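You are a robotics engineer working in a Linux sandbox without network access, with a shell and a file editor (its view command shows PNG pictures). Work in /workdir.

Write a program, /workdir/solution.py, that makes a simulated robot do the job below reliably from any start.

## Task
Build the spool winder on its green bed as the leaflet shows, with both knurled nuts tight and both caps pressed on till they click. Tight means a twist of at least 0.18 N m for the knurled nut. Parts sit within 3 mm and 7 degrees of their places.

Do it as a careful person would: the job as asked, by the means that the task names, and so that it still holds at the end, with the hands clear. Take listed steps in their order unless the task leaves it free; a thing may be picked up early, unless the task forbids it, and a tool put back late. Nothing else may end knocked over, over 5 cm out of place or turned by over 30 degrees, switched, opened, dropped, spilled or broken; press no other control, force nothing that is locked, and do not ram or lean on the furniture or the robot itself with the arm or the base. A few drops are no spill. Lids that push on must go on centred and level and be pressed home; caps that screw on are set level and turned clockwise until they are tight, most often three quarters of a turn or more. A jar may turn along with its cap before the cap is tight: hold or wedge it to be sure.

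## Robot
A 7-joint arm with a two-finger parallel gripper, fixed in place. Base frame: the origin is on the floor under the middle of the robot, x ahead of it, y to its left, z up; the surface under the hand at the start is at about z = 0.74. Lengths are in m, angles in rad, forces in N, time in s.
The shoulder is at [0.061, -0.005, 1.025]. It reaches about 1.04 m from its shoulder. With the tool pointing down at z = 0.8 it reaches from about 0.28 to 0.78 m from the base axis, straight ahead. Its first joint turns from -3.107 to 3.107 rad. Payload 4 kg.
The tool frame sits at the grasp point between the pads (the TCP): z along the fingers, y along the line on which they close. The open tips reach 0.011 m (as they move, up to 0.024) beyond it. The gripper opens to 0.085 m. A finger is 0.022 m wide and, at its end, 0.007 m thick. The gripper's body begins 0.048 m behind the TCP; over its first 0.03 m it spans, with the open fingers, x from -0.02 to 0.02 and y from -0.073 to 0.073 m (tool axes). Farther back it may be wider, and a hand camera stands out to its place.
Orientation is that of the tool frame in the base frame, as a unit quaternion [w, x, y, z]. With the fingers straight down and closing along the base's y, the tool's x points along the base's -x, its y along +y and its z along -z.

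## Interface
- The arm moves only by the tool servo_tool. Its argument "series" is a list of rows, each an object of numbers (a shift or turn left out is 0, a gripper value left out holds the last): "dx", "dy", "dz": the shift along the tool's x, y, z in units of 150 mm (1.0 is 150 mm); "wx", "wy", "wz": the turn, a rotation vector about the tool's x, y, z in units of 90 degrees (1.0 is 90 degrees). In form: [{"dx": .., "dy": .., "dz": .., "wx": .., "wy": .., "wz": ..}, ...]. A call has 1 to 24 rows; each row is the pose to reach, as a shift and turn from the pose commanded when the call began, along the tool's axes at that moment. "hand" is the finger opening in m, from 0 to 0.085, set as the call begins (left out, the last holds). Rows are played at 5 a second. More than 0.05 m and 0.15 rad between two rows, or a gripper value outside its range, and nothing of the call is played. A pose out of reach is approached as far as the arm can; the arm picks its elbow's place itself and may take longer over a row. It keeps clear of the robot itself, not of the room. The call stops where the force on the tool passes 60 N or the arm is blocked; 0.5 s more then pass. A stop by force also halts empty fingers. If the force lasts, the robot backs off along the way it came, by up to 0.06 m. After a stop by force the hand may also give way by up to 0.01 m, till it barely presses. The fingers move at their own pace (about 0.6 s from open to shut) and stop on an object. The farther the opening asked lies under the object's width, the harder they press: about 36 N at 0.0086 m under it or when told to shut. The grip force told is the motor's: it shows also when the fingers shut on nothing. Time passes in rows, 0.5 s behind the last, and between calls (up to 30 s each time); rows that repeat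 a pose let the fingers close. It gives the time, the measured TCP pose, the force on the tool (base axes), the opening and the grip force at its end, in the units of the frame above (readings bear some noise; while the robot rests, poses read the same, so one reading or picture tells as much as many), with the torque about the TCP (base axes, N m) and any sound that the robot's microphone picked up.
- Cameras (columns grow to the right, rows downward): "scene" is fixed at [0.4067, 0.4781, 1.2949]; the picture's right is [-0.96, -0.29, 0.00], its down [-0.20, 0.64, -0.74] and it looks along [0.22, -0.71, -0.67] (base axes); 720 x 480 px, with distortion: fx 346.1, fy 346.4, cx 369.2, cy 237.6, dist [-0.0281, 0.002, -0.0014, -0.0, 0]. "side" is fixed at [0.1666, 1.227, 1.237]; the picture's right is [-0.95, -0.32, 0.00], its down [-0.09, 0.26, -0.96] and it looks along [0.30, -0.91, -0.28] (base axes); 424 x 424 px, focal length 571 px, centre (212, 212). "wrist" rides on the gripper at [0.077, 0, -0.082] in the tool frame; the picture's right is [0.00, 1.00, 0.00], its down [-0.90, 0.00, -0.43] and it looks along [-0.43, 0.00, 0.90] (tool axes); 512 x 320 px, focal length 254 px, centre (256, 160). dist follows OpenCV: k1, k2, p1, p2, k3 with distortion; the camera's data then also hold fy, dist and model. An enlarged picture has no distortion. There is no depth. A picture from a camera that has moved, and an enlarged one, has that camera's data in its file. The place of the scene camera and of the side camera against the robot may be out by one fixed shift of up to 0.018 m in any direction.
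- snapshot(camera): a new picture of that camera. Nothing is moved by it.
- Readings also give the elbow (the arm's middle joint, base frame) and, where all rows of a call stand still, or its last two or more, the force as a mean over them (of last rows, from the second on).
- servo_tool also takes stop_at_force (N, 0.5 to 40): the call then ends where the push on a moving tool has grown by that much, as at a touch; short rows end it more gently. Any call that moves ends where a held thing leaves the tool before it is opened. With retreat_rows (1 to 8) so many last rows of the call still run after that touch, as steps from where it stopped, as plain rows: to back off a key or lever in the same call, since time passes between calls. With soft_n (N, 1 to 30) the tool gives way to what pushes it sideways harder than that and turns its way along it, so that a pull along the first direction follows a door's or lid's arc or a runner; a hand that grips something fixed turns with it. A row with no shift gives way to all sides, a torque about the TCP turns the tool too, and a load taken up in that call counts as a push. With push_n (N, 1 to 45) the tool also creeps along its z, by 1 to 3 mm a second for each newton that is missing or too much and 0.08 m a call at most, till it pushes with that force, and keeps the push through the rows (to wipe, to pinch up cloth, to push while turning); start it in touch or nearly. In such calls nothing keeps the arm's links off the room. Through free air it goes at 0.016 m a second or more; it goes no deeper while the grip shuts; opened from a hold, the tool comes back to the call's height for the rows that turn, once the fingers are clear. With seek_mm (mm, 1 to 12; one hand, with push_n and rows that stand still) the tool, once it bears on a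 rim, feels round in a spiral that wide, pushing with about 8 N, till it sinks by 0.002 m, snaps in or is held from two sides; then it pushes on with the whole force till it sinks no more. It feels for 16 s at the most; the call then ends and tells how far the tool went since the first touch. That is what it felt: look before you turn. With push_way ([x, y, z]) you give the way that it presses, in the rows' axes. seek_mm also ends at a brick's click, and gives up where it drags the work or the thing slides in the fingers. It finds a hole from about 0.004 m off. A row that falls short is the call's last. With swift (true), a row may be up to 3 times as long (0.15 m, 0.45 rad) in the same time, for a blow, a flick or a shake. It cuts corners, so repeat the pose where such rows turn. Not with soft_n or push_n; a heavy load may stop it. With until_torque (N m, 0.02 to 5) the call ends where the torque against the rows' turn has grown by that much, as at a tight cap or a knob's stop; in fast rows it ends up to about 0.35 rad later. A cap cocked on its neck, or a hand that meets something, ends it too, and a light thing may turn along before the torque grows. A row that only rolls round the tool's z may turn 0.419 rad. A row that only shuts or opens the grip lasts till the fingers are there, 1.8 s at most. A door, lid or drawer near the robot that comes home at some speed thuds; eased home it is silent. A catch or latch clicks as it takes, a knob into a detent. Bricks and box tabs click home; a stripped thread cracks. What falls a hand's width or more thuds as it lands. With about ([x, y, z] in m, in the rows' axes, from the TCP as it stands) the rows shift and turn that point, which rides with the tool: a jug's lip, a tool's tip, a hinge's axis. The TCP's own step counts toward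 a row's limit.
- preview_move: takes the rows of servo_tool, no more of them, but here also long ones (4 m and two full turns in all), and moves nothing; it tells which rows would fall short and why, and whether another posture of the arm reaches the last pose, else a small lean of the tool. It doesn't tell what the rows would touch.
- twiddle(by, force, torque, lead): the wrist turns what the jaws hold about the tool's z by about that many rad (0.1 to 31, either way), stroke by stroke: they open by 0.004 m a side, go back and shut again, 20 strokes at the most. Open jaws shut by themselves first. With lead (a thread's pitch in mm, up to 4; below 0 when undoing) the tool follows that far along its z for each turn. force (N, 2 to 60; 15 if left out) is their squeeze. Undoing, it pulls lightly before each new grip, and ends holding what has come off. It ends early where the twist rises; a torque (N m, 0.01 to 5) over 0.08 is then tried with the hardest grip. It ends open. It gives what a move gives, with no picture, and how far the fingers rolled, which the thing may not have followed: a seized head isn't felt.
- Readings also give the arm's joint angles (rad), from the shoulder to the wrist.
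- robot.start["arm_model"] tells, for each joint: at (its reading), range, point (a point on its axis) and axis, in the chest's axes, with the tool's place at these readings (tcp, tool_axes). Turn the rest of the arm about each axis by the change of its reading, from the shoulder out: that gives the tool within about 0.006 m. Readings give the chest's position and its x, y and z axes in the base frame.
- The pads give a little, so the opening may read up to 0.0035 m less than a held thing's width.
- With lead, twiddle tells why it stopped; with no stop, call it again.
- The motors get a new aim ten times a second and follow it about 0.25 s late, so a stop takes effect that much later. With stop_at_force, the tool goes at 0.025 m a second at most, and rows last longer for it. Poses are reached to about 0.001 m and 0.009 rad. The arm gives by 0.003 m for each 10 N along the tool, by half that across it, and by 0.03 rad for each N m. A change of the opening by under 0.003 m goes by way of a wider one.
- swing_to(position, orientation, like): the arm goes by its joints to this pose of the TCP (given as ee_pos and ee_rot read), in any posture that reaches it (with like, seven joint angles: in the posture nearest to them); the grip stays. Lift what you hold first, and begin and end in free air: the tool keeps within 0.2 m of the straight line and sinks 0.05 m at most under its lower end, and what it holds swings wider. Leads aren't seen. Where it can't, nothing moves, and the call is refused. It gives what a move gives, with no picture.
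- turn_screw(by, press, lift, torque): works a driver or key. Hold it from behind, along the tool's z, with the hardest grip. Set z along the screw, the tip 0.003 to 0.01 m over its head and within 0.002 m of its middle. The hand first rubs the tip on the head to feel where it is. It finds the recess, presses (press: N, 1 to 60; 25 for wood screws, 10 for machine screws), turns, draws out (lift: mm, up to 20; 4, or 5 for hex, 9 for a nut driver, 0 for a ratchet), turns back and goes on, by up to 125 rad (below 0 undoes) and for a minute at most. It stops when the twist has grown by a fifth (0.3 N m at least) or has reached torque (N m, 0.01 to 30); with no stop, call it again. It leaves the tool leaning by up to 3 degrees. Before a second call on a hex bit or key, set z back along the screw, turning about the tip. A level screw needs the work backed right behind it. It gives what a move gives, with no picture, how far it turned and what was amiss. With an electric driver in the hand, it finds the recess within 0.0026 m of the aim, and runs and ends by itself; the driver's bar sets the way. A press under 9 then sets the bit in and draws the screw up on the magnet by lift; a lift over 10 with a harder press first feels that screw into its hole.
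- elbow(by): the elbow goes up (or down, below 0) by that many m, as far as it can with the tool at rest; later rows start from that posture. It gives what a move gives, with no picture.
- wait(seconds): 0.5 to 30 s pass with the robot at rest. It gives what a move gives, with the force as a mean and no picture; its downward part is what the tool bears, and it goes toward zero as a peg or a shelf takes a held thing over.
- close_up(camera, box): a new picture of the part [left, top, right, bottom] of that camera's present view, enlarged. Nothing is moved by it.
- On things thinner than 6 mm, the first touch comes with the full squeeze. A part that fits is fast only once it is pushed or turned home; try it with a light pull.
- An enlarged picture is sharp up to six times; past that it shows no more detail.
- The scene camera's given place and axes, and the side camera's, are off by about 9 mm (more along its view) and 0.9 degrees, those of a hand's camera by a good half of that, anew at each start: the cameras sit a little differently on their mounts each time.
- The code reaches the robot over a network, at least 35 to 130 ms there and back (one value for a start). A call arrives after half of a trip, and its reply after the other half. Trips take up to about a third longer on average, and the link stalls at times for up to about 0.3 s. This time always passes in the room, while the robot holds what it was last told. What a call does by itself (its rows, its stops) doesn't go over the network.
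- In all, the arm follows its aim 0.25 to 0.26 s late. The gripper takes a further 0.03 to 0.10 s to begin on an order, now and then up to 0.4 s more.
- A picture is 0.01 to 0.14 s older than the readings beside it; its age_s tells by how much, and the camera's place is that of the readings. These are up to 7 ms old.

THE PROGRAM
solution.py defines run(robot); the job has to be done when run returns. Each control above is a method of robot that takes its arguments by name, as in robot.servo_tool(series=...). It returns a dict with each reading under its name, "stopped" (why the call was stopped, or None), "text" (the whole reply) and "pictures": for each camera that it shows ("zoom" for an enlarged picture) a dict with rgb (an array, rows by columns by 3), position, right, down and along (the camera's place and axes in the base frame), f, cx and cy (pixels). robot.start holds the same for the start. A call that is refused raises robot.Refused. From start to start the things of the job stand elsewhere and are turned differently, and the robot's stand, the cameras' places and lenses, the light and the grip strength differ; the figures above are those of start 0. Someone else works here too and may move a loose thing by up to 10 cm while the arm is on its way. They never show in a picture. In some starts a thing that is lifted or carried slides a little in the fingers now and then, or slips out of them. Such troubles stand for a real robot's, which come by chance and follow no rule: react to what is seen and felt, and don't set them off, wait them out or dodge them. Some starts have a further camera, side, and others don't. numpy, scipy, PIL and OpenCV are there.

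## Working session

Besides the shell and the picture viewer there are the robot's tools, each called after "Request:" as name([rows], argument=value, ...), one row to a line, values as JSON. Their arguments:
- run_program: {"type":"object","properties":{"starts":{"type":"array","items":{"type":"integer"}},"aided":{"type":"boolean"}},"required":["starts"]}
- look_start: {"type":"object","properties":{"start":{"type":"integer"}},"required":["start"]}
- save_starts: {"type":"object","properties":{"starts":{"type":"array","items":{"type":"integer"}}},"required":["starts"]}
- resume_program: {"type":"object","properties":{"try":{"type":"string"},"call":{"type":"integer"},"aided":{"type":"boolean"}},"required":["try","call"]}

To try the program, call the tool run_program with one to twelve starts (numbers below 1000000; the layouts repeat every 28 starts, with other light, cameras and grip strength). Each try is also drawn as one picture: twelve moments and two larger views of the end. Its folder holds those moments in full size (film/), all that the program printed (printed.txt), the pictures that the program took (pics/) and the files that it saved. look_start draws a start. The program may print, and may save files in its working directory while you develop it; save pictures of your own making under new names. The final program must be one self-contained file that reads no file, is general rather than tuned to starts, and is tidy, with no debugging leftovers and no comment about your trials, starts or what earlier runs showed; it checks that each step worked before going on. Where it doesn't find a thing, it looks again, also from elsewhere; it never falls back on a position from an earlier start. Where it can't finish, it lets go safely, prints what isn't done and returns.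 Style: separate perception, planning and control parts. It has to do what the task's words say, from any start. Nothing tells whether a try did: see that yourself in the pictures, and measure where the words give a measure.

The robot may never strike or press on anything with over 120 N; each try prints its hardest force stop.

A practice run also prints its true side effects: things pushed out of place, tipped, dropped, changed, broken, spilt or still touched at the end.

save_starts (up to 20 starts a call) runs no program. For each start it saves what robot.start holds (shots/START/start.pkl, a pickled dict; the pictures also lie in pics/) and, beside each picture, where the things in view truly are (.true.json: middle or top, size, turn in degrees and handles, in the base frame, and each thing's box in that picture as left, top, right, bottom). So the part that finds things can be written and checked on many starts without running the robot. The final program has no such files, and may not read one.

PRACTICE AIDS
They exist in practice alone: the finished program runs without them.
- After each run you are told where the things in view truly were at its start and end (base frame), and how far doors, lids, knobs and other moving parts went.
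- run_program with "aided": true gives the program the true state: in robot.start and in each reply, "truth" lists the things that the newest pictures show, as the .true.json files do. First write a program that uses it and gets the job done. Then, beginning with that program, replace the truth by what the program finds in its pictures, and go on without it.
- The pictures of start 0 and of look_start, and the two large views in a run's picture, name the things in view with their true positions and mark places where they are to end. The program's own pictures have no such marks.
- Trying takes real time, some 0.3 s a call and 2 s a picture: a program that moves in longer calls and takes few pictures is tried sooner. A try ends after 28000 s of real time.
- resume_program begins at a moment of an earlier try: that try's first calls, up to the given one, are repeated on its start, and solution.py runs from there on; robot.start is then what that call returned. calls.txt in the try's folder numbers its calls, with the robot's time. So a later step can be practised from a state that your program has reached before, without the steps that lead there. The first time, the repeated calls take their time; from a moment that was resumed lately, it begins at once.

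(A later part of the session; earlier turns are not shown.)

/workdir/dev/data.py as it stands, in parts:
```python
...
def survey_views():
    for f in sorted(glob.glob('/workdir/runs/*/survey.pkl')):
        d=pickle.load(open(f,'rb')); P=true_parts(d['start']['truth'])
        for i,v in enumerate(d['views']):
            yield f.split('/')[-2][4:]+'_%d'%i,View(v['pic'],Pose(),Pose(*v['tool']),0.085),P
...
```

View /workdir/start0/pics/000_scene.png

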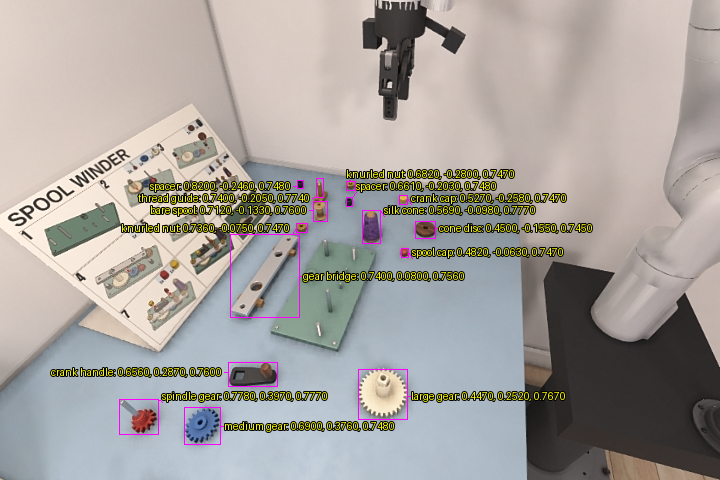

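```bash
cd /workdir; cat /tmp/survey_prog.py; ls runs; ls /tmp/*.py; python3 - <<'E'
import json
T=json.load(open('shots/3/pics/000_scene.true.json'))
if isinstance(T,dict): print(T.keys()); T=T.get('things',T)
for t in T: print({k:v for k,v in t.items() if k!='box'})
E
```

```text
"""Builds the spool winder on its bed, step by step as the leaflet shows."""

from dataclasses import dataclass
from functools import lru_cache

import cv2
import numpy as np
from scipy import ndimage
from scipy.optimize import least_squares
from scipy.spatial.transform import Rotation

# ---------------------------------------------------------------------------
# Geometry
# ---------------------------------------------------------------------------

MM = 1e-3
UP = np.array([0.0, 0.0, 1.0])


def turn(vector):
    return Rotation.from_rotvec(vector).as_matrix()


def rotvec(matrix):
    return Rotation.from_matrix(matrix).as_rotvec()


def about_z(angle):
    return turn(UP * angle)


def unit(vector):
    return vector / np.maximum(np.linalg.norm(vector, axis=-1, keepdims=True), 1e-12)


def wrap(angle, period=2 * np.pi):
    return (angle + period / 2) % period - period / 2


def level(vector):
    return np.array([vector[0], vector[1], 0.0])


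def angle_between(a, b):
    return float(np.arctan2(np.linalg.norm(np.cross(a, b)), np.dot(a, b)))


def swing_onto(a, b):
    """The least rotation that takes direction a to direction b."""
    return turn(unit(np.cross(a, b)) * angle_between(a, b))


class Pose:
    """A rigid placement; a @ b chains two of them and a(points) maps points."""

    def __init__(self, p=(0, 0, 0), R=None):
        self.p = np.array(p, float)
        self.R = np.eye(3) if R is None else np.array(R, float)

    def __call__(self, points):
        return np.asarray(points, float) @ self.R.T + self.p

    def __matmul__(self, other):
        return Pose(self(other.p), self.R @ other.R)

    def inverse(self):
        return Pose(-self.R.T @ self.p, self.R.T)

    def shifted(self, shift):
        return Pose(self.p + shift, self.R)

    def nudged(self, twist):
        """Shifted by twist[:3] and turned in place by twist[3:], in the outer axes."""
        return Pose(self.p + twist[:3], turn(twist[3:6]) @ self.R)

    @property
    def yaw(self):
        return float(np.arctan2(self.R[1, 0], self.R[0, 0]))

    @property
    def lean(self):
        return angle_between(self.R[:, 2], UP)


def tip_reach(opening):
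    """How far the finger tips stand beyond the TCP."""
    return np.sqrt(0.057 ** 2 - ((opening - 0.011) / 2) ** 2) - 0.0328


def finger_boxes(opening):
    """Corner pairs of boxes, in the tool's frame, round the pads and the links behind them."""
    half, tip = opening / 2, tip_reach(opening)
    boxes = [((-0.011, half, tip - 0.019), (0.011, half + 0.009, tip)),
             ((-0.011, half, tip - 0.038), (0.011, half + 0.014, tip - 0.019)),
             ((-0.020, half, tip - 0.062), (0.020, half + 0.032, tip - 0.038))]
    mirror = np.array([1, -1, 1])
    return [(np.minimum(side * low, side * high), np.maximum(side * low, side * high))
            for low, high in np.array(boxes) for side in (1, mirror)]


# ---------------------------------------------------------------------------
# Perception: shapes
# ---------------------------------------------------------------------------

class Solid:
    """An upright prism or frustum (given in mm), or a hole of that form.

    The outline is a radius or a polygon that is star-shaped about `at`. Rims named in
    `creases` ("top", "foot") show as edges even where they are not on the silhouette.
    """

    def __init__(self, outline, foot, top, taper=1.0, at=(0, 0), hole=False, creases=("top",)):
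        self.round = np.isscalar(outline)
        self.foot, self.top, self.taper = foot * MM, top * MM, taper
        self.at, self.hole, self.creases = np.array(at) * MM, hole, creases
        if self.round:
            self.radius = outline * MM
            angles = np.linspace(0, 2 * np.pi, int(np.clip(5 * outline, 20, 72)), endpoint=False)
            spokes = np.stack([np.cos(angles), np.sin(angles)], 1)
            self.rim, self.along = self.radius * spokes, spokes[:, ::-1] * [-1, 1]
        else:
            corners = np.array(outline, float) * MM
            self.rim, self.along = self._sample(corners, 2 * MM)
            dense = np.concatenate([corners, self._sample(corners, 0.3 * MM)[0]])
            self.bearings = np.linspace(-np.pi, np.pi, 1441)
            self.radii = np.interp(self.bearings, np.arctan2(dense[:, 1], dense[:, 0]),
                                   np.linalg.norm(dense, axis=1), period=2 * np.pi)
            self.radius = self.radii.max()

    @staticmethod
    def _sample(corners, spacing):
        points, along = [], []
        for a, b in zip(corners, np.roll(corners, -1, 0)):
            count = max(1, int(round(np.linalg.norm(b - a) / spacing)))
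            points += [a + (b - a) * (k + 0.5) / count for k in range(count)]
            along += [unit(b - a)] * count
        return np.array(points), np.array(along)

    def contains(self, points, margin):
        flat, z = points[..., :2] - self.at, points[..., 2]
        radius = self.radius
        if not self.round:
            bearing = np.arctan2(flat[..., 1], flat[..., 0])
            radius = self.radii[((bearing + np.pi) * (720 / np.pi) + 0.5).astype(int)]
        radius = radius * (1 + (self.taper - 1) * (z - self.foot) / (self.top - self.foot))
        return ((np.hypot(flat[..., 0], flat[..., 1]) < radius - margin)
                & (z >= self.foot + min(margin, 0)) & (z <= self.top - min(margin, 0)))

    def curves(self, eye):
        """Points, tangents and crease flags of both rims and of the sides' outline."""
        curves = []
        for name, z, scale in (("foot", self.foot, 1.0), ("top", self.top, self.taper)):
            if name in self.creases or not self.hole:
                points = np.c_[self.at + self.rim * scale, np.full(len(self.rim), z)]
                curves.append((points, np.c_[self.along, np.zeros(len(points))], name in self.creases))
        height = self.top - self.foot
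        if self.round and not self.hole and height >= 3 * MM:
            flat = eye[:2] - self.at
            at_eye = self.radius * (1 + (self.taper - 1) * (eye[2] - self.foot) / height)
            if abs(at_eye) < np.linalg.norm(flat):
                count = int(height / (1.5 * MM))
                share = ((np.arange(count) + 0.5) / count)[:, None]
                for side in (-1, 1):
                    bearing = np.arctan2(flat[1], flat[0]) + side * np.arccos(at_eye / np.linalg.norm(flat))
                    spoke = self.radius * np.array([np.cos(bearing), np.sin(bearing)])
                    a, b = np.r_[self.at + spoke, self.foot], np.r_[self.at + spoke * self.taper, self.top]
                    curves.append((a + share * (b - a), np.tile(unit(b - a), (count, 1)), True))
        return curves


class Ring(Solid):
    """An upright ring of wire whose axis is x."""

    def __init__(self, height, radius, wire):
        super().__init__(rectangle(2 * wire, 2 * (radius + wire)), height - radius, height + radius + wire)
        angles = np.linspace(-0.9, np.pi + 0.9, 26)
        spokes = np.stack([0 * angles, np.cos(angles), np.sin(angles)], 1)
        self.wire, self.core = wire * MM, (UP * height + radius * spokes) * MM
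        self.run = np.cross([1, 0, 0], spokes)

    def contains(self, points, margin):
        return np.zeros(points.shape[:-1], bool)

    def curves(self, eye):
        out = self.wire * unit(np.cross(self.run, eye - self.core))
        return [(self.core + side * out, self.run, True) for side in (-1, 1)]


class Shape:
    """A union of solids less its holes, standing on z = 0."""

    RAY_STEPS = MM * np.r_[0.5, 1, 1.5, np.arange(2, 12, 1.0), np.arange(12, 90, 3.0)]

    def __init__(self, *solids):
        self.solids = solids
        self.height = max(s.top for s in solids if not s.hole)
        self.hull = np.concatenate([
            np.c_[s.at + s.rim[::max(1, len(s.rim) // 24)] * scale,
                  np.full(len(s.rim[::max(1, len(s.rim) // 24)]), z)]
            for s in solids if not s.hole for z, scale in ((s.foot, 1.0), (s.top, s.taper))])
        self.radius = np.linalg.norm(self.hull[:, :2], axis=1).max()

    def contains(self, points, margin=0.12 * MM):
        inside = np.zeros(points.shape[:-1], bool)
        for solid in self.solids:
            if not solid.hole:
                inside |= solid.contains(points, margin)
        for solid in self.solids:
            if solid.hole:
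                inside &= ~solid.contains(points, -margin)
        return inside

    def contour(self, eye):
        """Points and tangents of the edges that show from `eye` (in the shape's frame)."""
        curves = [curve for solid in self.solids for curve in solid.curves(eye)]
        points = np.concatenate([c[0] for c in curves])
        tangents = np.concatenate([c[1] for c in curves])
        crease = np.concatenate([np.full(len(c[0]), c[2]) for c in curves])
        rays = unit(eye - points)[:, None]
        covered = self.contains(points[:, None] + rays * self.RAY_STEPS[:, None]).any(1)
        backed = self.contains(points[:, None] - rays * self.RAY_STEPS[:6, None]).any(1)
        shown = ~covered & (crease | ~backed)
        return points[shown], tangents[shown]


def rectangle(length, width):
    return [(length / 2, -width / 2), (length / 2, width / 2), (-length / 2, width / 2), (-length / 2, -width / 2)]


def cogs(count, root, tip, root_share, tip_share):
    """The outline of a gear with a tooth on the x axis; shares are parts of the pitch."""
    corners = ((root, -root_share), (tip, -tip_share), (tip, tip_share), (root, root_share))
    angles = [(radius, 2 * np.pi * (k + share / 2) / count) for k in range(count) for radius, share in corners]
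    return [(radius * np.cos(angle), radius * np.sin(angle)) for radius, angle in angles]


# ---------------------------------------------------------------------------
# The kit. Lengths in mm; the bed's frame stands on the table under the large
# gear's pin, with x along the row of pins.
# ---------------------------------------------------------------------------

BED_TOP = 12
PINS = {  # x, y, height over the bed, radius, radius of the flat top
    "left stud": (-51, 0, 32, 4.0, 3.0), "axle": (0, 0, 62, 3.7, 2.8), "idler pin": (58, 0, 14.8, 2.7, 1.85),
    "spindle pin": (94.4, 0, 19.8, 2.7, 1.85), "right stud": (143, 0, 32, 4.0, 3.0),
    "cone pin": (136.9, 60.9, 44.7, 4.7, 3.2),
}
SOCKET = (67, 66.8)
BOLTS = ((-60, -31), (171.1, -31), (171.1, 81.9), (-60, 79.9))
PLATE = Solid(rectangle(249, 129), 0, BED_TOP, at=(55.5, 25))
SOCKET_SOLIDS = (Solid(8.7, BED_TOP, BED_TOP + 13.7, at=SOCKET),
                 Solid(4.8, BED_TOP, BED_TOP + 13.7, at=SOCKET, hole=True))
BOLT_SOLIDS = tuple(Solid(3.45, BED_TOP, BED_TOP + 2, at=at) for at in BOLTS)
BED = Shape(PLATE, *SOCKET_SOLIDS, *BOLT_SOLIDS,
            *(Solid(r, BED_TOP, BED_TOP + h, at=(x, y)) for x, y, h, r, _ in PINS.values()))
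BED_MARKS = Shape(*SOCKET_SOLIDS, *(Solid(3.45, BED_TOP + 1.8, BED_TOP + 2, at=at) for at in BOLTS),
                  *(Solid(r, BED_TOP + h - 0.1, BED_TOP + h, at=(x, y)) for x, y, h, _, r in PINS.values()))


@dataclass(eq=False)
class Kind:
    """A sort of part: how it looks and how it is held."""

    name: str
    shape: Shape
    width: float                 # between the pads
    floor: float                 # height of the finger tips over the part's foot
    symmetry: int = 0            # times that it looks the same in a turn; 0 if it is round
    teeth: int = 0
    closing: tuple = ()          # directions (degrees, its own frame) in which the pads may close
    rest: float = 0.0            # height of its foot over the table where it is laid out
    most_tilt: float = 25.0      # degrees that the tool may lean when it is fitted


def bore(radius, height, x=0.0):
    return Solid(radius, 0, height, at=(x, 0), hole=True)


def crank_plate():
    side = [(38.7, 4.4), (37.2, 7.7), (33.7, 9.3), (-7.2, 13.65), (-29.4, 13.65), (-32.9, 12.15), (-34.4, 8.65)]
    return Solid(side + [(x, -y) for x, y in side[::-1]], 0, 10.2, at=(20, 0))


BOTH = ("top", "foot")
LARGE_GEAR = Kind("large gear", Shape(
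    Solid(cogs(30, 33.2, 38.15, 0.64, 0.24), 0, 9), Solid(10.6, 9, 44.3, creases=BOTH),
    Solid(rectangle(14.2, 14.2), 44.3, 54), bore(4.25, 54)), width=21.2, floor=20, symmetry=2, teeth=30)
MEDIUM_GEAR = Kind("medium gear", Shape(
    Solid(cogs(18, 18.7, 23.65, 0.68, 0.2), 0, 9), Solid(8.55, 9, 15.1, creases=BOTH), bore(3.4, 15.1)),
    width=47, floor=2, symmetry=18, teeth=18, closing=tuple(range(10, 180, 20)))
SPINDLE_GEAR = Kind("spindle gear", Shape(
    Solid(cogs(12, 11.6, 16.4, 0.7, 0.21), 0, 9), Solid(6.7, 9, 24.5, creases=BOTH), Solid(3.4, 24.5, 73.2)),
    width=13.4, floor=12, symmetry=12, teeth=12)
SPACER = Kind("spacer", Shape(Solid(8.2, 0, 16), bore(4.9, 16)), width=16.4, floor=3)
CONE_DISC = Kind("cone disc", Shape(Solid(23.7, 0, 9.8), bore(5.95, 9.8)), width=47.4, floor=2)
BRIDGE = Kind("gear bridge", Shape(
    Solid(rectangle(221.6, 33.6), 0, 8.2), bore(4.9, 8.2, -97), bore(11.9, 8.2, -46), bore(8.8, 8.2, 48.4),
    bore(4.9, 8.2, 97)), width=33.6, floor=-3, symmetry=1, closing=(90,), rest=12)
NUT = Kind("knurled nut", Shape(Solid(8.5, 0, 4, creases=()), Solid(12.45, 4, 13.9), bore(5, 13.9)),
           width=25, floor=3, most_tilt=0)
GUIDE = Kind("thread guide", Shape(
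    Solid(4, 0, 12, creases=()), Solid(6.6, 12, 47.4, creases=("foot",)), Solid(6.6, 47.4, 51.1, 0.35, creases=()),
    Ring(57, 7, 1.2)), width=13.2, floor=24, symmetry=2, closing=(-20, -10, 0, 10, 20), rest=2)
CRANK = Kind("crank handle", Shape(
    crank_plate(), Solid(rectangle(15.7, 15.7), 0, 10.2, hole=True),
    Solid(6, 10.2, 32, 1.41, at=(48.1, 0), creases=()), Solid(8.48, 32, 39.5, 0.72, at=(48.1, 0), creases=())),
    width=27.3, floor=2, symmetry=1, closing=(90,))
SPOOL = Kind("bare spool", Shape(
    Solid(14.9, 0, 3), Solid(8.4, 3, 37, creases=()), Solid(14.9, 37, 40.1, creases=()), bore(4.1, 40.1)),
    width=29.8, floor=22)
CONE = Kind("silk cone", Shape(
    Solid(20.8, 0, 5, creases=()), Solid(20.7, 5, 65.5, 0.7, creases=()),
    Solid(9.6, 65.5, 73, 0.875, creases=("foot",))), width=33, floor=48)
CRANK_CAP = Kind("crank cap", Shape(Solid(10.4, 0, 11.9, creases=()), Solid(10.4, 11.9, 15.2, 0.57, creases=())),
                 width=20.8, floor=2.5, most_tilt=0)
SPOOL_CAP = Kind("spool cap", Shape(Solid(8.4, 0, 11.8, creases=()), Solid(8.4, 11.8, 14.9, 0.59, creases=())),
                 width=16.8, floor=2.5, most_tilt=0)


@dataclass(eq=False)
class Seat:
    """Where a part belongs: its foot in the bed's frame, and the height at which it begins to slide on."""

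    kind: Kind
    x: float
    y: float
    z: float
    entry: float
    fastening: str = "slide"


LEAFLET = (
    Seat(LARGE_GEAR, 0, 0, 0, 62), Seat(MEDIUM_GEAR, 58, 0, 0, 15), Seat(SPINDLE_GEAR, 94.4, 0, 0, 20),
    Seat(SPACER, -51, 0, 0, 32), Seat(SPACER, 143, 0, 0, 32), Seat(CONE_DISC, 136.9, 60.9, 0, 45),
    Seat(BRIDGE, 46, 0, 16, 74),
    Seat(NUT, -51, 0, 24, 32, "screw"), Seat(NUT, 143, 0, 24, 32, "screw"), Seat(GUIDE, *SOCKET, 2, 14),
< truncated lines 337-747 >
...t finger corner, under the middle of the grip."""
    lean, half, height = abs(tilt), 0.011, 0.007
    along_tip = min(height / max(np.tan(lean), 1e-9), 2 * half / np.cos(lean) - height * np.tan(lean))
    inward = (along_tip - height * np.tan(lean)) / 2
    corner = np.array([-half, 0, tip_reach(opening)])
    return (corner + inward * np.array([np.cos(lean), 0, np.sin(lean)])) * [1 if tilt >= 0 else -1, 1, 1]


def grasp_pose(kind, pose, heading, tilt):
    axes = tool_axes(heading, tilt)
    return Pose(pose([0, 0, kind.floor * MM]) - axes @ pad_spot(kind.width * MM, tilt), axes)


def approach_opening(kind):
    return min(kind.width + 12, 85) * MM


def plan_grasp(space, kind, pose):
    """The tool's pose for taking an upright part and the hovering pose before it, or None."""
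    if kind.closing:
        headings = [pose.yaw + np.radians(angle + side) for angle in kind.closing for side in (90, 270)]
    else:
        headings = np.radians(np.arange(0, 360, 15))
    balls = hand_balls(round(approach_opening(kind) / MM))
    options = []
    for heading in headings:
        for degrees in (0, 8, -8, 16, -16, 24, -24, 32, 40, 48):
            grasp = grasp_pose(kind, pose, heading, np.radians(degrees))
            cost = abs(degrees) + 15 * (abs(degrees) > kind.most_tilt) + 3 * abs(space.reach.roll(grasp))
            options.append((cost, grasp))
    best = (np.inf, None)
    for cost, grasp in sorted(options, key=lambda option: option[0]):
        if cost >= best[0]:
            break
        if not space.reach.allows(grasp):
            continue
        rise = (kind.shape.height - kind.floor * MM + 0.03) * unit(UP - grasp.R[:, 2])
        hover = grasp.shifted(rise * max(1, 0.07 / rise[2]))
        gap = space.clearance(balls, grasp)
        if gap > 0.002 and space.reach.allows(hover) and space.reach.allows(grasp.shifted(0.03 * UP)):
            gap = min(gap, space.line_clearance(balls, hover, grasp))
            cost += 60 * max(0, 1 - gap / 0.01) ** 2
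            if gap > 0.002 and cost < best[0]:
                best = (cost, (grasp, hover))
    return best[1]


def plan_release(space, kind, held, spot, yaws, rise):
    """The best pose for a held part, standing at `spot` with one of those yaws, or None."""
    balls = hand_balls(round(kind.width + 9))
    best = (np.inf, None)
    for yaw in yaws:
        goal = Pose(spot, about_z(yaw))
        tool = goal @ held.inverse()
        cost = 3 * abs(space.reach.roll(tool))
        if cost < best[0] and space.reach.allows(tool) and space.reach.allows(tool.shifted(rise * UP)):
            gap = space.line_clearance(balls, tool.shifted(rise * UP), tool, 0.02)
            cost += 60 * max(0, 1 - gap / 0.008) ** 2
            if gap > 0.0005 and cost < best[0]:
                best = (cost, goal)
    return best[1]


def meshing_yaw(gear, spot, neighbour, neighbour_pose):
    """A yaw at which a gear at `spot` has its teeth in its neighbour's gaps."""
    line = np.arctan2(*(spot - neighbour_pose.p)[1::-1])
    return line + np.pi + (np.pi - neighbour.teeth * (neighbour_pose.yaw - line)) / gear.teeth


# ---------------------------------------------------------------------------
# Control: the arm, the hand and its camera
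# ---------------------------------------------------------------------------

class Trouble(Exception):
    """A step did not work out."""


class Arm:
    """Moves the tool to poses in the base frame and keeps the newest readings."""

    def __init__(self, robot):
        self.robot = robot
        self.reach = Reach(robot.start)
        self.heard = ""
        self.note(robot.start)
        self.aim = self.tool
        self.mount = Pose()
        self.camera_on_tool = self.tool.inverse() @ View(robot.start["pictures"]["wrist"], Pose()).given
        self.lens = robot.start["pictures"]["wrist"]

    def note(self, reply):
        w, x, y, z = reply["ee_rot"]
        self.reply = reply
        self.tool = Pose(reply["ee_pos"], Rotation.from_quat([x, y, z, w]).as_matrix())
        self.opening = float(np.clip(reply["grip_width"], 0, 0.085))
        self.force = np.array(reply["ft_force"])
        dev_reply(reply)  # DEV

    def said(self, words):
        return words in self.reply["text"]

    def run(self, control, **arguments):
        """Call a control that moves the tool by itself."""
        self.note(getattr(self.robot, control)(**arguments))
        self.aim = self.tool
        return self.reply

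    def play(self, poses, **options):
        """Pass through those poses; False if the robot stopped on the way."""
        for first in range(0, len(poses), 24):
            chunk, back = poses[first:first + 24], self.aim.inverse()
            steps = [back @ pose for pose in chunk]
            series = [dict(zip(("dx", "dy", "dz", "wx", "wy", "wz"),
                               np.r_[step.p / 0.15, rotvec(step.R) / (np.pi / 2)].tolist())) for step in steps]
            self.note(self.robot.servo_tool(series=series, **options))
            self.aim = chunk[-1]
            if self.reply["stopped"] and "row's line" in self.reply["stopped"]:
                line = unit(chunk[-1].p - back.inverse().p)
                nearest = min(chunk, key=lambda pose: np.linalg.norm(pose.p - self.tool.p))
                self.aim = nearest.shifted(line * np.dot(self.tool.p - nearest.p, line))
            elif (self.reply["stopped"] or "push_n" in options or "soft_n" in options
                  or self.said("now the measured") or self.said("out of reach")):
                self.aim = self.tool
            if self.reply["stopped"] or self.said("out of reach"):
                return False
        return True

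    def move(self, *waypoints, stride=0.03, **options):
        """Go through the waypoints in straight lines, easing into and out of each."""
        poses, last = [], self.aim
        for goal in waypoints:
            count = self.reach.steps(last, goal, stride / 1.5, 0.09)
            shares = np.arange(1, count + 1) / count
            if np.linalg.norm(goal.p - last.p) + np.linalg.norm(goal.R - last.R) > 1e-6 or len(waypoints) == 1:
                poses += self.reach.between(last, goal, shares ** 2 * (3 - 2 * shares))
            last = goal
        return self.play(poses + [last], **options)

    def feel(self, shift, force, stride=0.004, **options):
        """Shift the tool slowly; False if it met that force on the way."""
        count = max(1, int(np.ceil(np.linalg.norm(shift) / stride)))
        return self.play([self.aim.shifted(shift * k / count) for k in range(1, count + 1)],
                         stop_at_force=force, **options)

    def settle(self, goal, point=(0, 0, 0)):
        """Take out what the arm's tracking leaves between a point of the tool and its goal."""
        for _ in range(3):
            miss = goal(point) - self.tool(point)
            if np.linalg.norm(miss[:2]) < 0.6 * MM and abs(miss[2]) < 1.5 * MM:
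                break
            corrected = self.aim.shifted(miss)
            self.play([corrected.shifted(2 * MM * UP), corrected])

    def grip(self, opening):
        self.play([self.aim] * 4, hand=float(np.clip(opening, 0, 0.085)))

    def swing(self, goal):
        """Go to a pose by the joints, into the posture with the elbow up."""
        x, y, z, w = Rotation.from_matrix(goal.R).as_quat().tolist()
        self.run("swing_to", position=goal.p.tolist(), orientation=[w, x, y, z],
                 like=[float(angle) for angle in self.reach.posture(goal)])

    def looking_pose(self, point, axes, distance):
        """The tool's pose with those axes that has the point in the clear part of the picture."""
        camera = self.camera_on_tool
        return Pose(point - axes @ camera(distance * unit(np.array([0, -0.15, 1]))), axes)

    def look(self, points=None, margin=0.0):
        """A picture from the hand, enlarged to show those points and a margin round them."""
        size = np.array(self.lens["rgb"].shape[1::-1])
        centre, half = size / 2, size / 2
        if points is not None:
            local = (self.tool @ self.camera_on_tool @ self.mount).inverse()(points)
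            depth = np.maximum(local[:, 2:], 0.02)
            pixels = local[:, :2] / depth * self.lens["f"] + [self.lens["cx"], self.lens["cy"]]
            low, high = np.clip(pixels.min(0), 0, size), np.clip(pixels.max(0), 0, size)
            needed = (high - low) / 2 + margin * self.lens["f"] / depth.mean()
            half = np.array([8, 5]) * np.clip(np.ceil((needed / [8, 5]).max()), 6, size[1] // 10)
            centre = np.clip((low + high) / 2, half, size - half)
        box = np.r_[np.round(centre) - half, np.round(centre) + half].astype(int).tolist()
        picture = self.robot.close_up(camera="wrist", box=box)["pictures"]["zoom"]
        view = View(picture, self.mount, opening=self.opening)
        self.tool = view.tool = view.given @ self.camera_on_tool.inverse()
        return view


import pickle, time
LOG=[]; VERBOSE=[False]; CLOCK=[0.0]; NCALL=[0]; TRUTH={}
np.set_printoptions(precision=2,suppress=True,linewidth=200)
def dev(*a): print('[%6.1f #%d]'%(CLOCK[0],NCALL[0]),*a)
def dev_reply(r):
    CLOCK[0]=r['clock']
    known=('clock','ee_pos','ee_rot','ft_force','moment','grip_width','grip_force','joint angles','elbow:','joints allow','chest ','hardest press','stops so far')
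    if not VERBOSE[0] and 'went since' not in r['text']: known+=('mean force',)
    extra=[l for l in r['text'].split('\n') if not l.startswith(known)]
    if extra: dev('   >>',' | '.join(extra).replace('the force on the tool changed by as much as was asked; the commanded pose now lies on the row\'s line, as far along as the tool got','touch'),r['ft_force'],r['grip_width'])
def dev_view(tag,view,shape=None,pose=None,**kw):
    im=np.ascontiguousarray(view.rgb[...,::-1]).copy()
    if shape is not None:
        for p in view.outline(shape,view.camera.inverse()@pose)[1]: cv2.circle(im,(int(p[0]*16),int(p[1]*16)),10,(0,255,0),-1,cv2.LINE_AA,4)
    cv2.putText(im,'#%d %s'%(NCALL[0],tag),(4,16),0,0.55,(0,0,255),1,cv2.LINE_AA)
    cv2.imwrite('v%04d.jpg'%NCALL[0],im,[cv2.IMWRITE_JPEG_QUALITY,85])
    pickle.dump(dict(tag=tag,n=NCALL[0],cam=(view.camera.p,view.camera.R),given=(view.given.p,view.given.R),tool=(view.tool.p,view.tool.R),opening=view.opening,pose=None if pose is None else (pose.p,pose.R),**kw),open('v%04d.pkl'%NCALL[0],'wb'))
def dev_pose(p): return '%s rot %s'%(p.p*1e3,np.degrees(rotvec(p.R)))
class Counting:
    def __init__(s,r): s.r=r; s.start=r.start
    def __getattr__(s,n):
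        f=getattr(s.r,n)
        def call(**k):
            out=f(**k); NCALL[0]+=1
            for t in out.get('truth',[]) or []: TRUTH.setdefault(t['name'],[]).append(t)
            return out
        return call
def _names(): 
    g=globals(); out={}
    for k,v in g.items():
        if k[0].isupper() and (isinstance(v,type) and v.__module__==g['__name__'] or isinstance(v,(Kind,Shape))): out[id(v)]=k
    for i,s in enumerate(LEAFLET): out[id(s)]='LEAFLET[%d]'%i
    return out
def dev_save(job):
    names=_names()
    class P(pickle.Pickler):
        def persistent_id(s,o):
            if isinstance(o,Counting): return 'ROBOT'
            if type(o).__name__=='S': return 'None'
            return names.get(id(o))
    with open('ck_%04d.pkl'%NCALL[0],'wb') as f: P(f).dump((job,NCALL[0]))
def dev_unpickle(path,robot=None):
    class U(pickle.Unpickler):
        def persistent_load(s,k): return robot if k=='ROBOT' else eval(k,globals())
    return U(open(path,'rb')).load()
def dev_load(robot):
    if robot.start['clock']<1: return None
    job,NCALL[0]=dev_unpickle('/workdir/dev/resume.pkl',Counting(robot))
    job.arm.note(robot.start)
    return job
def run(robot):
    a=Arm(Counting(robot))
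    T=robot.start['truth']; g=[t for t in T if t['name']=='thread guide']
    b=[t for t in T if t['name']=='gear bridge'][0]['centre']
    c=np.array([b[0]-0.135,b[1],0.74])
    dy=np.clip(c[1]-a.tool.p[1],-0.1,0.1)
    a.move(a.tool.shifted([0,dy,0]))
    axes=tool_axes(np.pi,np.radians(20))
    def at(x,y,h): return Pose(c+[x,y,h]-axes@a.camera_on_tool.p,axes)
    a.swing(at(0,0,0.42))
    out=[]
    def shot():
        r=a.robot.snapshot(camera='wrist'); out.append(dict(pic=r['pictures']['wrist'],truth=r['truth'],tool=(a.tool.p,a.tool.R),opening=a.opening,j=a.reply['joint angles']))
    shot()
    for x,y in ((-0.07,0),(-0.07,-0.22),(0.17,-0.22),(0.17,0),(0.17,0.22),(-0.07,0.22)):
        ok=a.move(at(x,y,0.36)); shot()
        if not ok: print('FAIL',x,y)
    pickle.dump(dict(views=out,start=robot.start),open('survey.pkl','wb'))
003_start0
004_start0
005_start0
006_start8
007_start8
008_start8
009_start8
010_start8
011_start8
012_start8
013_start8
014_start8
015_start12
015_start15
015_start19
016_start12
/tmp/survey_prog.py
/tmp/t.py
dict_keys(['time_s', 'things'])
{'name': 'large gear', 'centre': [0.512, 0.374, 0.767], 'size': [0.076, 0.076, 0.054], 'yaw': -83.0, 'tilt': 0, 'foot_top_z': [0.74, 0.794]}
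{'name': 'medium gear', 'centre': [0.613, 0.352, 0.748], 'size': [0.047, 0.047, 0.015], 'yaw': -133.0, 'tilt': 0, 'foot_top_z': [0.74, 0.755]}
{'name': 'spindle gear', 'centre': [0.743, 0.292, 0.777], 'size': [0.033, 0.033, 0.074], 'yaw': 88.0, 'tilt': 0, 'foot_top_z': [0.74, 0.814]}
{'name': 'gear bridge', 'centre': [0.74, 0.08, 0.756], 'size': [0.222, 0.034, 0.008], 'yaw': -90.0, 'tilt': 0, 'foot_top_z': [0.752, 0.76]}
{'name': 'spacer', 'centre': [0.689, 0.093, 0.748], 'size': [0.017, 0.016, 0.016], 'yaw': -14.0, 'tilt': 0, 'foot_top_z': [0.74, 0.756]}
{'name': 'spacer', 'centre': [0.789, -0.256, 0.748], 'size': [0.017, 0.016, 0.016], 'yaw': 55.0, 'tilt': 0, 'foot_top_z': [0.74, 0.756]}
{'name': 'crank handle', 'centre': [0.727, 0.38, 0.76], 'size': [0.072, 0.027, 0.04], 'yaw': 100.0, 'tilt': 0, 'foot_top_z': [0.74, 0.78]}
{'name': 'bare spool', 'centre': [0.49, 0.065, 0.76], 'size': [0.03, 0.029, 0.04], 'yaw': 68.0, 'tilt': 0, 'foot_top_z': [0.74, 0.78]}
{'name': 'thread guide', 'centre': [0.74, -0.205, 0.774], 'size': [0.013, 0.017, 0.065], 'yaw': -90.0, 'tilt': 0, 'foot_top_z': [0.742, 0.807]}
{'name': 'cone disc', 'centre': [0.769, -0.09, 0.745], 'size': [0.048, 0.046, 0.01], 'yaw': -156.0, 'tilt': 0, 'foot_top_z': [0.74, 0.75]}
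{'name': 'silk cone', 'centre': [0.676, -0.264, 0.777], 'size': [0.042, 0.042, 0.074], 'yaw': -144.0, 'tilt': 0, 'foot_top_z': [0.74, 0.814]}
{'name': 'knurled nut', 'centre': [0.654, -0.161, 0.747], 'size': [0.026, 0.025, 0.014], 'yaw': -120.0, 'tilt': 0, 'foot_top_z': [0.74, 0.754]}
{'name': 'knurled nut', 'centre': [0.49, -0.022, 0.747], 'size': [0.026, 0.025, 0.014], 'yaw': 61.0, 'tilt': 0, 'foot_top_z': [0.74, 0.754]}
{'name': 'crank cap', 'centre': [0.476, 0.207, 0.747], 'size': [0.021, 0.021, 0.015], 'yaw': 62.0, 'tilt': 0, 'foot_top_z': [0.74, 0.755]}
{'name': 'spool cap', 'centre': [0.798, 0.013, 0.747], 'size': [0.017, 0.017, 0.015], 'yaw': -132.0, 'tilt': 0, 'foot_top_z': [0.74, 0.755]}
```

```bash
cd /workdir; ls runs/014_start8 | head -8; ls runs/014_start8/*.py runs/*/solution* 2>/dev/null | head -3; python3 - <<'E'
exec(open('dev/data.py').read())
ims=[]
for n,v,P in survey_views():
    if n in('start15_0','start15_4','start19_3','start12_5'):
        ims.append(v.rgb[...,::-1])
    print(n,v.size,end='; ')
im=np.vstack([np.hstack(ims[:2]),np.hstack(ims[2:4])])
cv2.imwrite('/tmp/m.png',cv2.resize(im,None,fx=1.3,fy=1.3,interpolation=cv2.INTER_CUBIC))
import glob
print([cv2.imread(f).shape for f in sorted(glob.glob('runs/006_start8/pics/*zoom*.png'))[:6]])
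E
```

```text
calls.txt
ck_0245.pkl
ck_0263.pkl
ck_0281.pkl
ck_0300.pkl
ck_0318.pkl
ck_0343.pkl
film
runs/003_start0/solution.py
runs/004_start0/solution.py
runs/005_start0/solution.py
start12_0 [512 320]; start12_1 [512 320]; start12_2 [512 320]; start12_3 [512 320]; start12_4 [512 320]; start12_5 [512 320]; start12_6 [512 320]; start15_0 [512 320]; start15_1 [512 320]; start15_2 [512 320]; start15_3 [512 320]; start15_4 [512 320]; start15_5 [512 320]; start15_6 [512 320]; start19_0 [512 320]; start19_1 [512 320]; start19_2 [512 320]; start19_3 [512 320]; start19_4 [512 320]; start19_5 [512 320]; start19_6 [512 320]; [(320, 512, 3), (320, 512, 3), (320, 512, 3), (320, 512, 3), (320, 512, 3), (320, 512, 3)]
```

View /tmp/m.png

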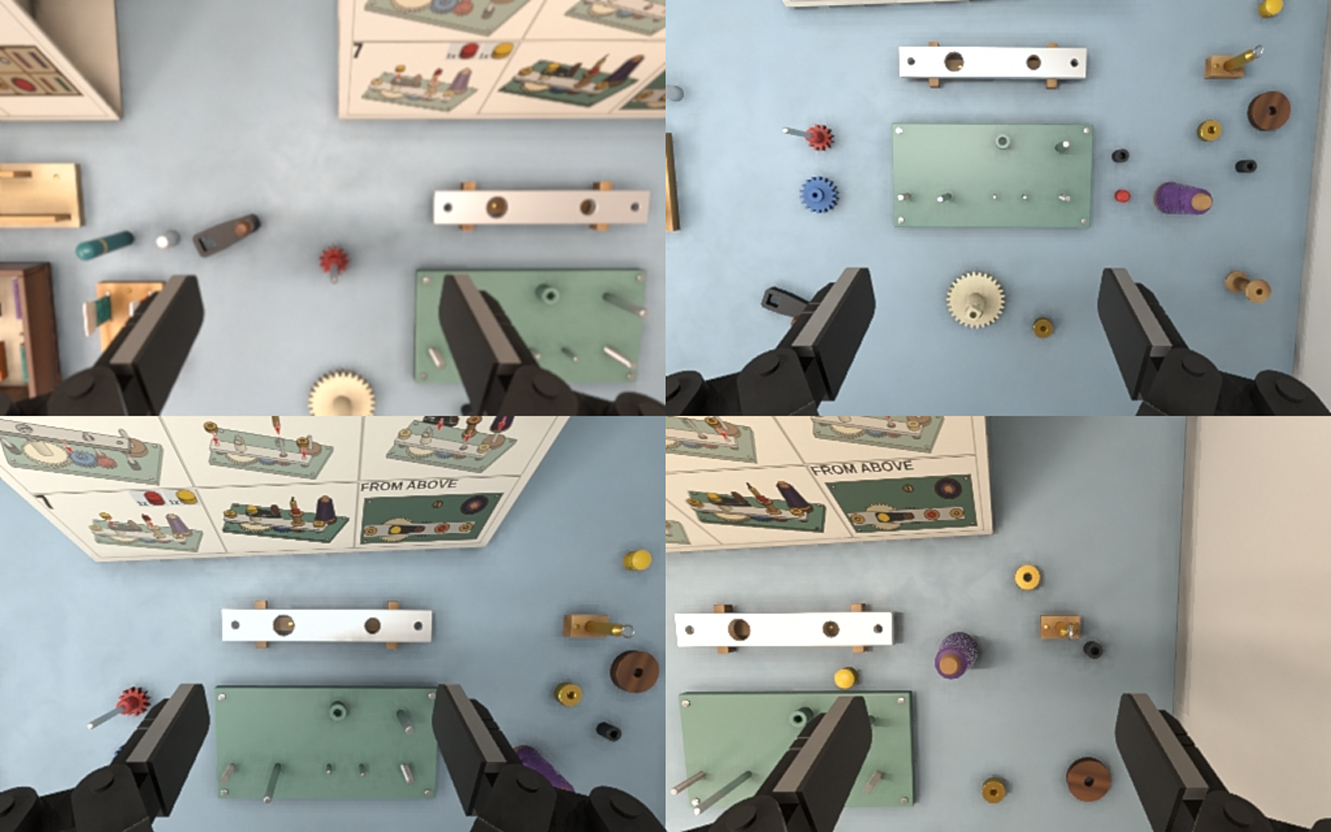

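```bash
cd /workdir; a=$(grep -n '^class Job\|^def run' runs/014_start8/solution.py | head -1 | cut -d: -f1); b=$(grep -n '^import pickle' runs/014_start8/solution.py | cut -d: -f1); sed -n "${a},${b}p" runs/014_start8/solution.py | grep -v 'DEV$' | cut -c1-170
```

```text
class Job:
    def __init__(self, robot):
        self.arm = Arm(robot); self.reach = self.arm.reach
        self.table = 0.74
        self.loose = []   # [kind, pose]
        self.built = []
        self.held = None; self.kind=None
        self.surroundings=None
        T=robot.start['truth']
        for t in T:
            for k in KINDS:
                if k.name==t['name']:
                    p=Pose([*t['centre'][:2],self.table+k.rest*MM],about_z(np.radians(t['yaw'])))
                    if k is CRANK: p=p@Pose([-0.0222,0,0])
                    self.loose.append([k,p])
        g=[p for k,p in self.loose if k is GUIDE][0]
        self.bed=Pose([g.p[0]-0.1605,g.p[1]+0.340,self.table],about_z(-np.pi/2))
        class S:
            def distance(_,P): return np.minimum(P[:,1]-(g.p[1]-0.135), np.where(abs(P[:,1]-g.p[1]-0.285)<0.23,((g.p[0]+0.09-P[:,0])*0.81+(P[:,2]-0.74)*0.586),1))
        self.surroundings=S()
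        self.hub=self.bed([0.05,-0.05,0])

    def space(self):
        blocks = blocks_of(BED, self.bed)
        for kind, pose in self.loose + self.built:
            blocks += blocks_of(kind.shape, pose)
        return Space(self.reach, self.table, blocks, self.surroundings)

    def balls(self):
        balls = hand_balls(round(self.arm.opening / MM))
        if self.held is not None:
            hull = self.held(self.kind.shape.hull)
            balls = np.r_[balls, np.c_[hull, np.zeros(len(hull))]]
        return balls

    def travel(self, goal):
        t=time.time()
        path = self.space().route(self.balls(), self.arm.aim, goal, self.hub)
        if path is None:
            raise Trouble("no clear way")
        if not self.arm.move(*path):
            raise Trouble("stopped")
        dev('travel',len(path),'%.2fs'%(time.time()-t),'j',self.arm.reply['joint angles'],'err',(self.arm.tool.p-goal.p)*1e3)
        if np.linalg.norm(self.arm.tool.p-goal.p)>0.002: self.arm.play([self.arm.aim]*2); self.arm.aim=self.arm.tool; self.arm.move(goal); dev(' lag',(self.arm.tool.p-goa
        if np.linalg.norm(self.arm.tool.p-goal.p)>0.004: raise Trouble('off')

    def calibrate(self):
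        arm=self.arm; views=[]
        for heading,tilt in ((90,0),(180,20),(270,0),(180,-10)):
            centre=self.bed([0.055,0.025,0.02])
            self.travel(arm.looking_pose(centre,tool_axes(np.radians(heading),np.radians(tilt)),0.28))
            for x in ((-0.065,0.06),(0.055,0.178)):
                views.append(arm.look(self.bed([[a,b,0.014] for a in x for b in (-0.036,0.086)]),0.004))
        arm.mount,self.bed,share=calibrate(views,self.bed)
        dev('mount',dev_pose(arm.mount),'bed',dev_pose(self.bed),share)
        self.table=self.bed.p[2]

    def pick(self,entry):
        arm=self.arm; kind,pose=entry
        plan=plan_grasp(self.space(),kind,pose)
        if plan is None: raise Trouble('no grasp')
        grasp,hover=plan
        self.travel(hover); arm.grip(approach_opening(kind))
        view=arm.look(pose(kind.shape.hull),0.008)
        found,share=fit_standing(kind,view,pose,0.006)
        dev(kind.name,'found',(found.p-pose.p)*1e3,np.degrees(found.yaw-pose.yaw),share); dev_view('find',view,kind.shape,found)
        if share<0.45:
            arm.robot.snapshot(camera='scene')
            ts=TRUTH[kind.name][-2:] if kind in (NUT,SPACER) else TRUTH[kind.name][-1:]
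            t=min(ts,key=lambda t:np.linalg.norm(np.array(t['centre'][:2])-pose.p[:2]))
            entry[1]=Pose([*t['centre'][:2],pose.p[2]],about_z(np.radians(t['yaw'])))@Pose([-0.0222*(kind is CRANK),0,0]); dev('MOVED')
            return self.pick(entry)
        entry[1]=pose=found
        grasp,hover=plan_grasp(self.space(),kind,pose)
        dev('grasp heading',np.degrees(heading_of(grasp)),'tilt',np.degrees(angle_between(grasp.R[:,2],-UP)))
        self.travel(hover)
        near=grasp.shifted(unit(hover.p-grasp.p)*0.02)
        if not arm.feel(grasp.p-hover.p,8,0.005): raise Trouble('BUMP')
        arm.settle(grasp)
        arm.grip(0)
        dev('gripped',arm.opening,arm.reply['grip_force'],arm.force,(arm.tool.p-grasp.p)*1e3)
        self.loose.remove(entry); self.kind=kind
        held=arm.tool.inverse()@pose
        view=arm.look(pose(kind.shape.hull),0.004)
        p2,share=fit_standing(kind,view,pose,0.002,0.05); dev_view('gripped',view,kind.shape,p2)
        self.held=arm.tool.inverse()@p2
        dev(' table fit',dev_pose(Pose(self.held.p-held.p,self.held.R@held.R.T)),share)
        free,share=fit_held(kind,view,self.held)
        dev(' free fit',dev_pose(Pose(free.p-self.held.p,free.R@self.held.R.T)),share)
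        self.bias=free.inverse()@self.held
        arm.feel(0.022*UP,25)

    def recheck(self):
        arm=self.arm; kind=self.kind
        view=arm.look((arm.tool@self.held)(kind.shape.hull),0.006)
        free,share=fit_held(kind,view,self.held); dev_view('held',view,kind.shape,arm.tool@free)
        new=free@self.bias
        dev(' recheck',dev_pose(Pose(new.p-self.held.p,new.R@self.held.R.T)),share,arm.opening)

    def fit(self,seat):
        arm=self.arm; kind=seat.kind
        spot=self.bed(np.array([seat.x,seat.y,seat.z+BED_TOP])*MM)
        if kind in (MEDIUM_GEAR,SPINDLE_GEAR):
            nk,npose=self.built[-1]
            yaws=meshing_yaw(kind,spot,nk,npose)+2*np.pi*np.arange(kind.teeth)/kind.teeth
        elif kind.symmetry: yaws=self.bed.yaw+2*np.pi*np.arange(kind.symmetry)/kind.symmetry
        else: yaws=np.radians(np.arange(0,360,10))
        rise=(seat.entry-seat.z+4)*MM
        if kind is NUT:
            rolls=[self.reach.roll(Pose(spot,about_z(y))@self.held.inverse()) for y in yaws]
            yaws=[y for y,r in zip(yaws,rolls) if 2.2<r<2.55]
        goal=plan_release(self.space(),kind,self.held,spot,yaws,rise)
        if goal is None: raise Trouble('no release')
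        self.travel(goal.shifted((rise+0.01)*UP)@self.held.inverse())
        self.recheck()
        above=goal.shifted(rise*UP)@self.held.inverse()
        arm.move(above); arm.settle(above,self.held.p)
        dev(' above err',((arm.tool@self.held).p-goal.p)*1e3,'heading',np.degrees(heading_of(above)))
        ok=arm.feel(-(rise+0.002)*UP,6,0.003)
        left=lambda:((arm.tool@self.held).p-goal.p)*1e3
        dev(' down',ok,left(),arm.force)
        if seat.fastening=='screw':
            def tr():
                r=arm.robot.snapshot(camera='scene'); dev('   truth',[(t['centre'],t['yaw']) for t in r['truth'] if t['name']==kind.name])
            VERBOSE[0]=True; tr()
            arm.play([arm.aim]*5,push_n=4); dev(' pushed',left(),arm.force); tr()
            for k in range(6):
                c=(arm.tool@self.held).p
                arm.play([Pose(c,about_z(-0.15*j))@Pose(-c)@arm.aim for j in (1,2,3,4,5,5,5)],push_n=4); dev(' turned',left(),arm.force,arm.reply['moment'],arm.reply['joi
            arm.feel(0.004*UP,4,0.001); dev(' pulled',left(),arm.force); tr()
            VERBOSE[0]=False
            for _ in range(4):
                r=arm.run('twiddle',by=31,force=15,torque=0.3,lead=1.25); dev(' twiddled',left(),arm.reply['moment'],arm.opening); tr()
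                if r['stopped'] or 'stopped' in r['text']: break
            arm.grip(0)
            for k in range(3):
                c=arm.tool.p; h=heading_of(arm.tool)
                arm.play([Pose(c,about_z(-0.02*j))@Pose(-c)@arm.aim for j in range(1,16)],until_torque=0.25); dev(' check',heading_of(arm.tool)-h,arm.reply['moment']); tr
        elif seat.fastening=='press':
            VERBOSE[0]=True
            for f in (4,8,12,16,20,25,30,35):
                arm.play([arm.aim]*5,push_n=f); dev(' pressed',f,left(),arm.force)
                if 'click' in arm.reply['text']: break
            r=arm.robot.snapshot(camera='scene'); dev('   truth',[t for t in r['truth'] if t['name']==kind.name])
            VERBOSE[0]=False
        elif left()[2]>1.5 and not arm.feel(-(left()[2]*MM+0.002)*UP,8,0.003) and left()[2]>1.5:
            arm.play([arm.aim]*3,push_n=8,seek_mm=3); dev(' sought',left(),arm.force)
        arm.grip((kind.width+9)*MM); self.held=None
        self.built.append([kind,goal])
        arm.feel(0.03*UP,10,0.005); arm.move(arm.aim.shifted(0.05*UP))
        view=arm.look(goal(kind.shape.hull),0.006)
        found,share=fit_standing(kind,view,goal,0.003,0.1); dev_view('seated',view,kind.shape,found)
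        dev(' seated',(found.p-goal.p)*1e3,np.degrees(found.yaw-goal.yaw),share)
        self.built[-1][1]=found

def run(robot):
    job=dev_load(robot)
    if job is None:
        job=Job(Counting(robot)); job.step=0
        a=job.arm
        if a.tool.p[1]<job.bed.p[1]-0.2: a.move(Pose([a.tool.p[0],job.bed.p[1]-0.2,a.tool.p[2]],a.tool.R))
        a.swing(Pose([0.45,job.bed.p[1]-0.05,1.05],tool_axes(np.pi)))
        job.calibrate()
    while job.step<len(LEAFLET):
        dev_save(job)
        seat=LEAFLET[job.step]
        dev('=====',seat.kind.name)
        entry=[e for e in job.loose if e[0] is seat.kind][0]
        job.pick(entry); job.fit(seat); job.step+=1

import pickle, time
```

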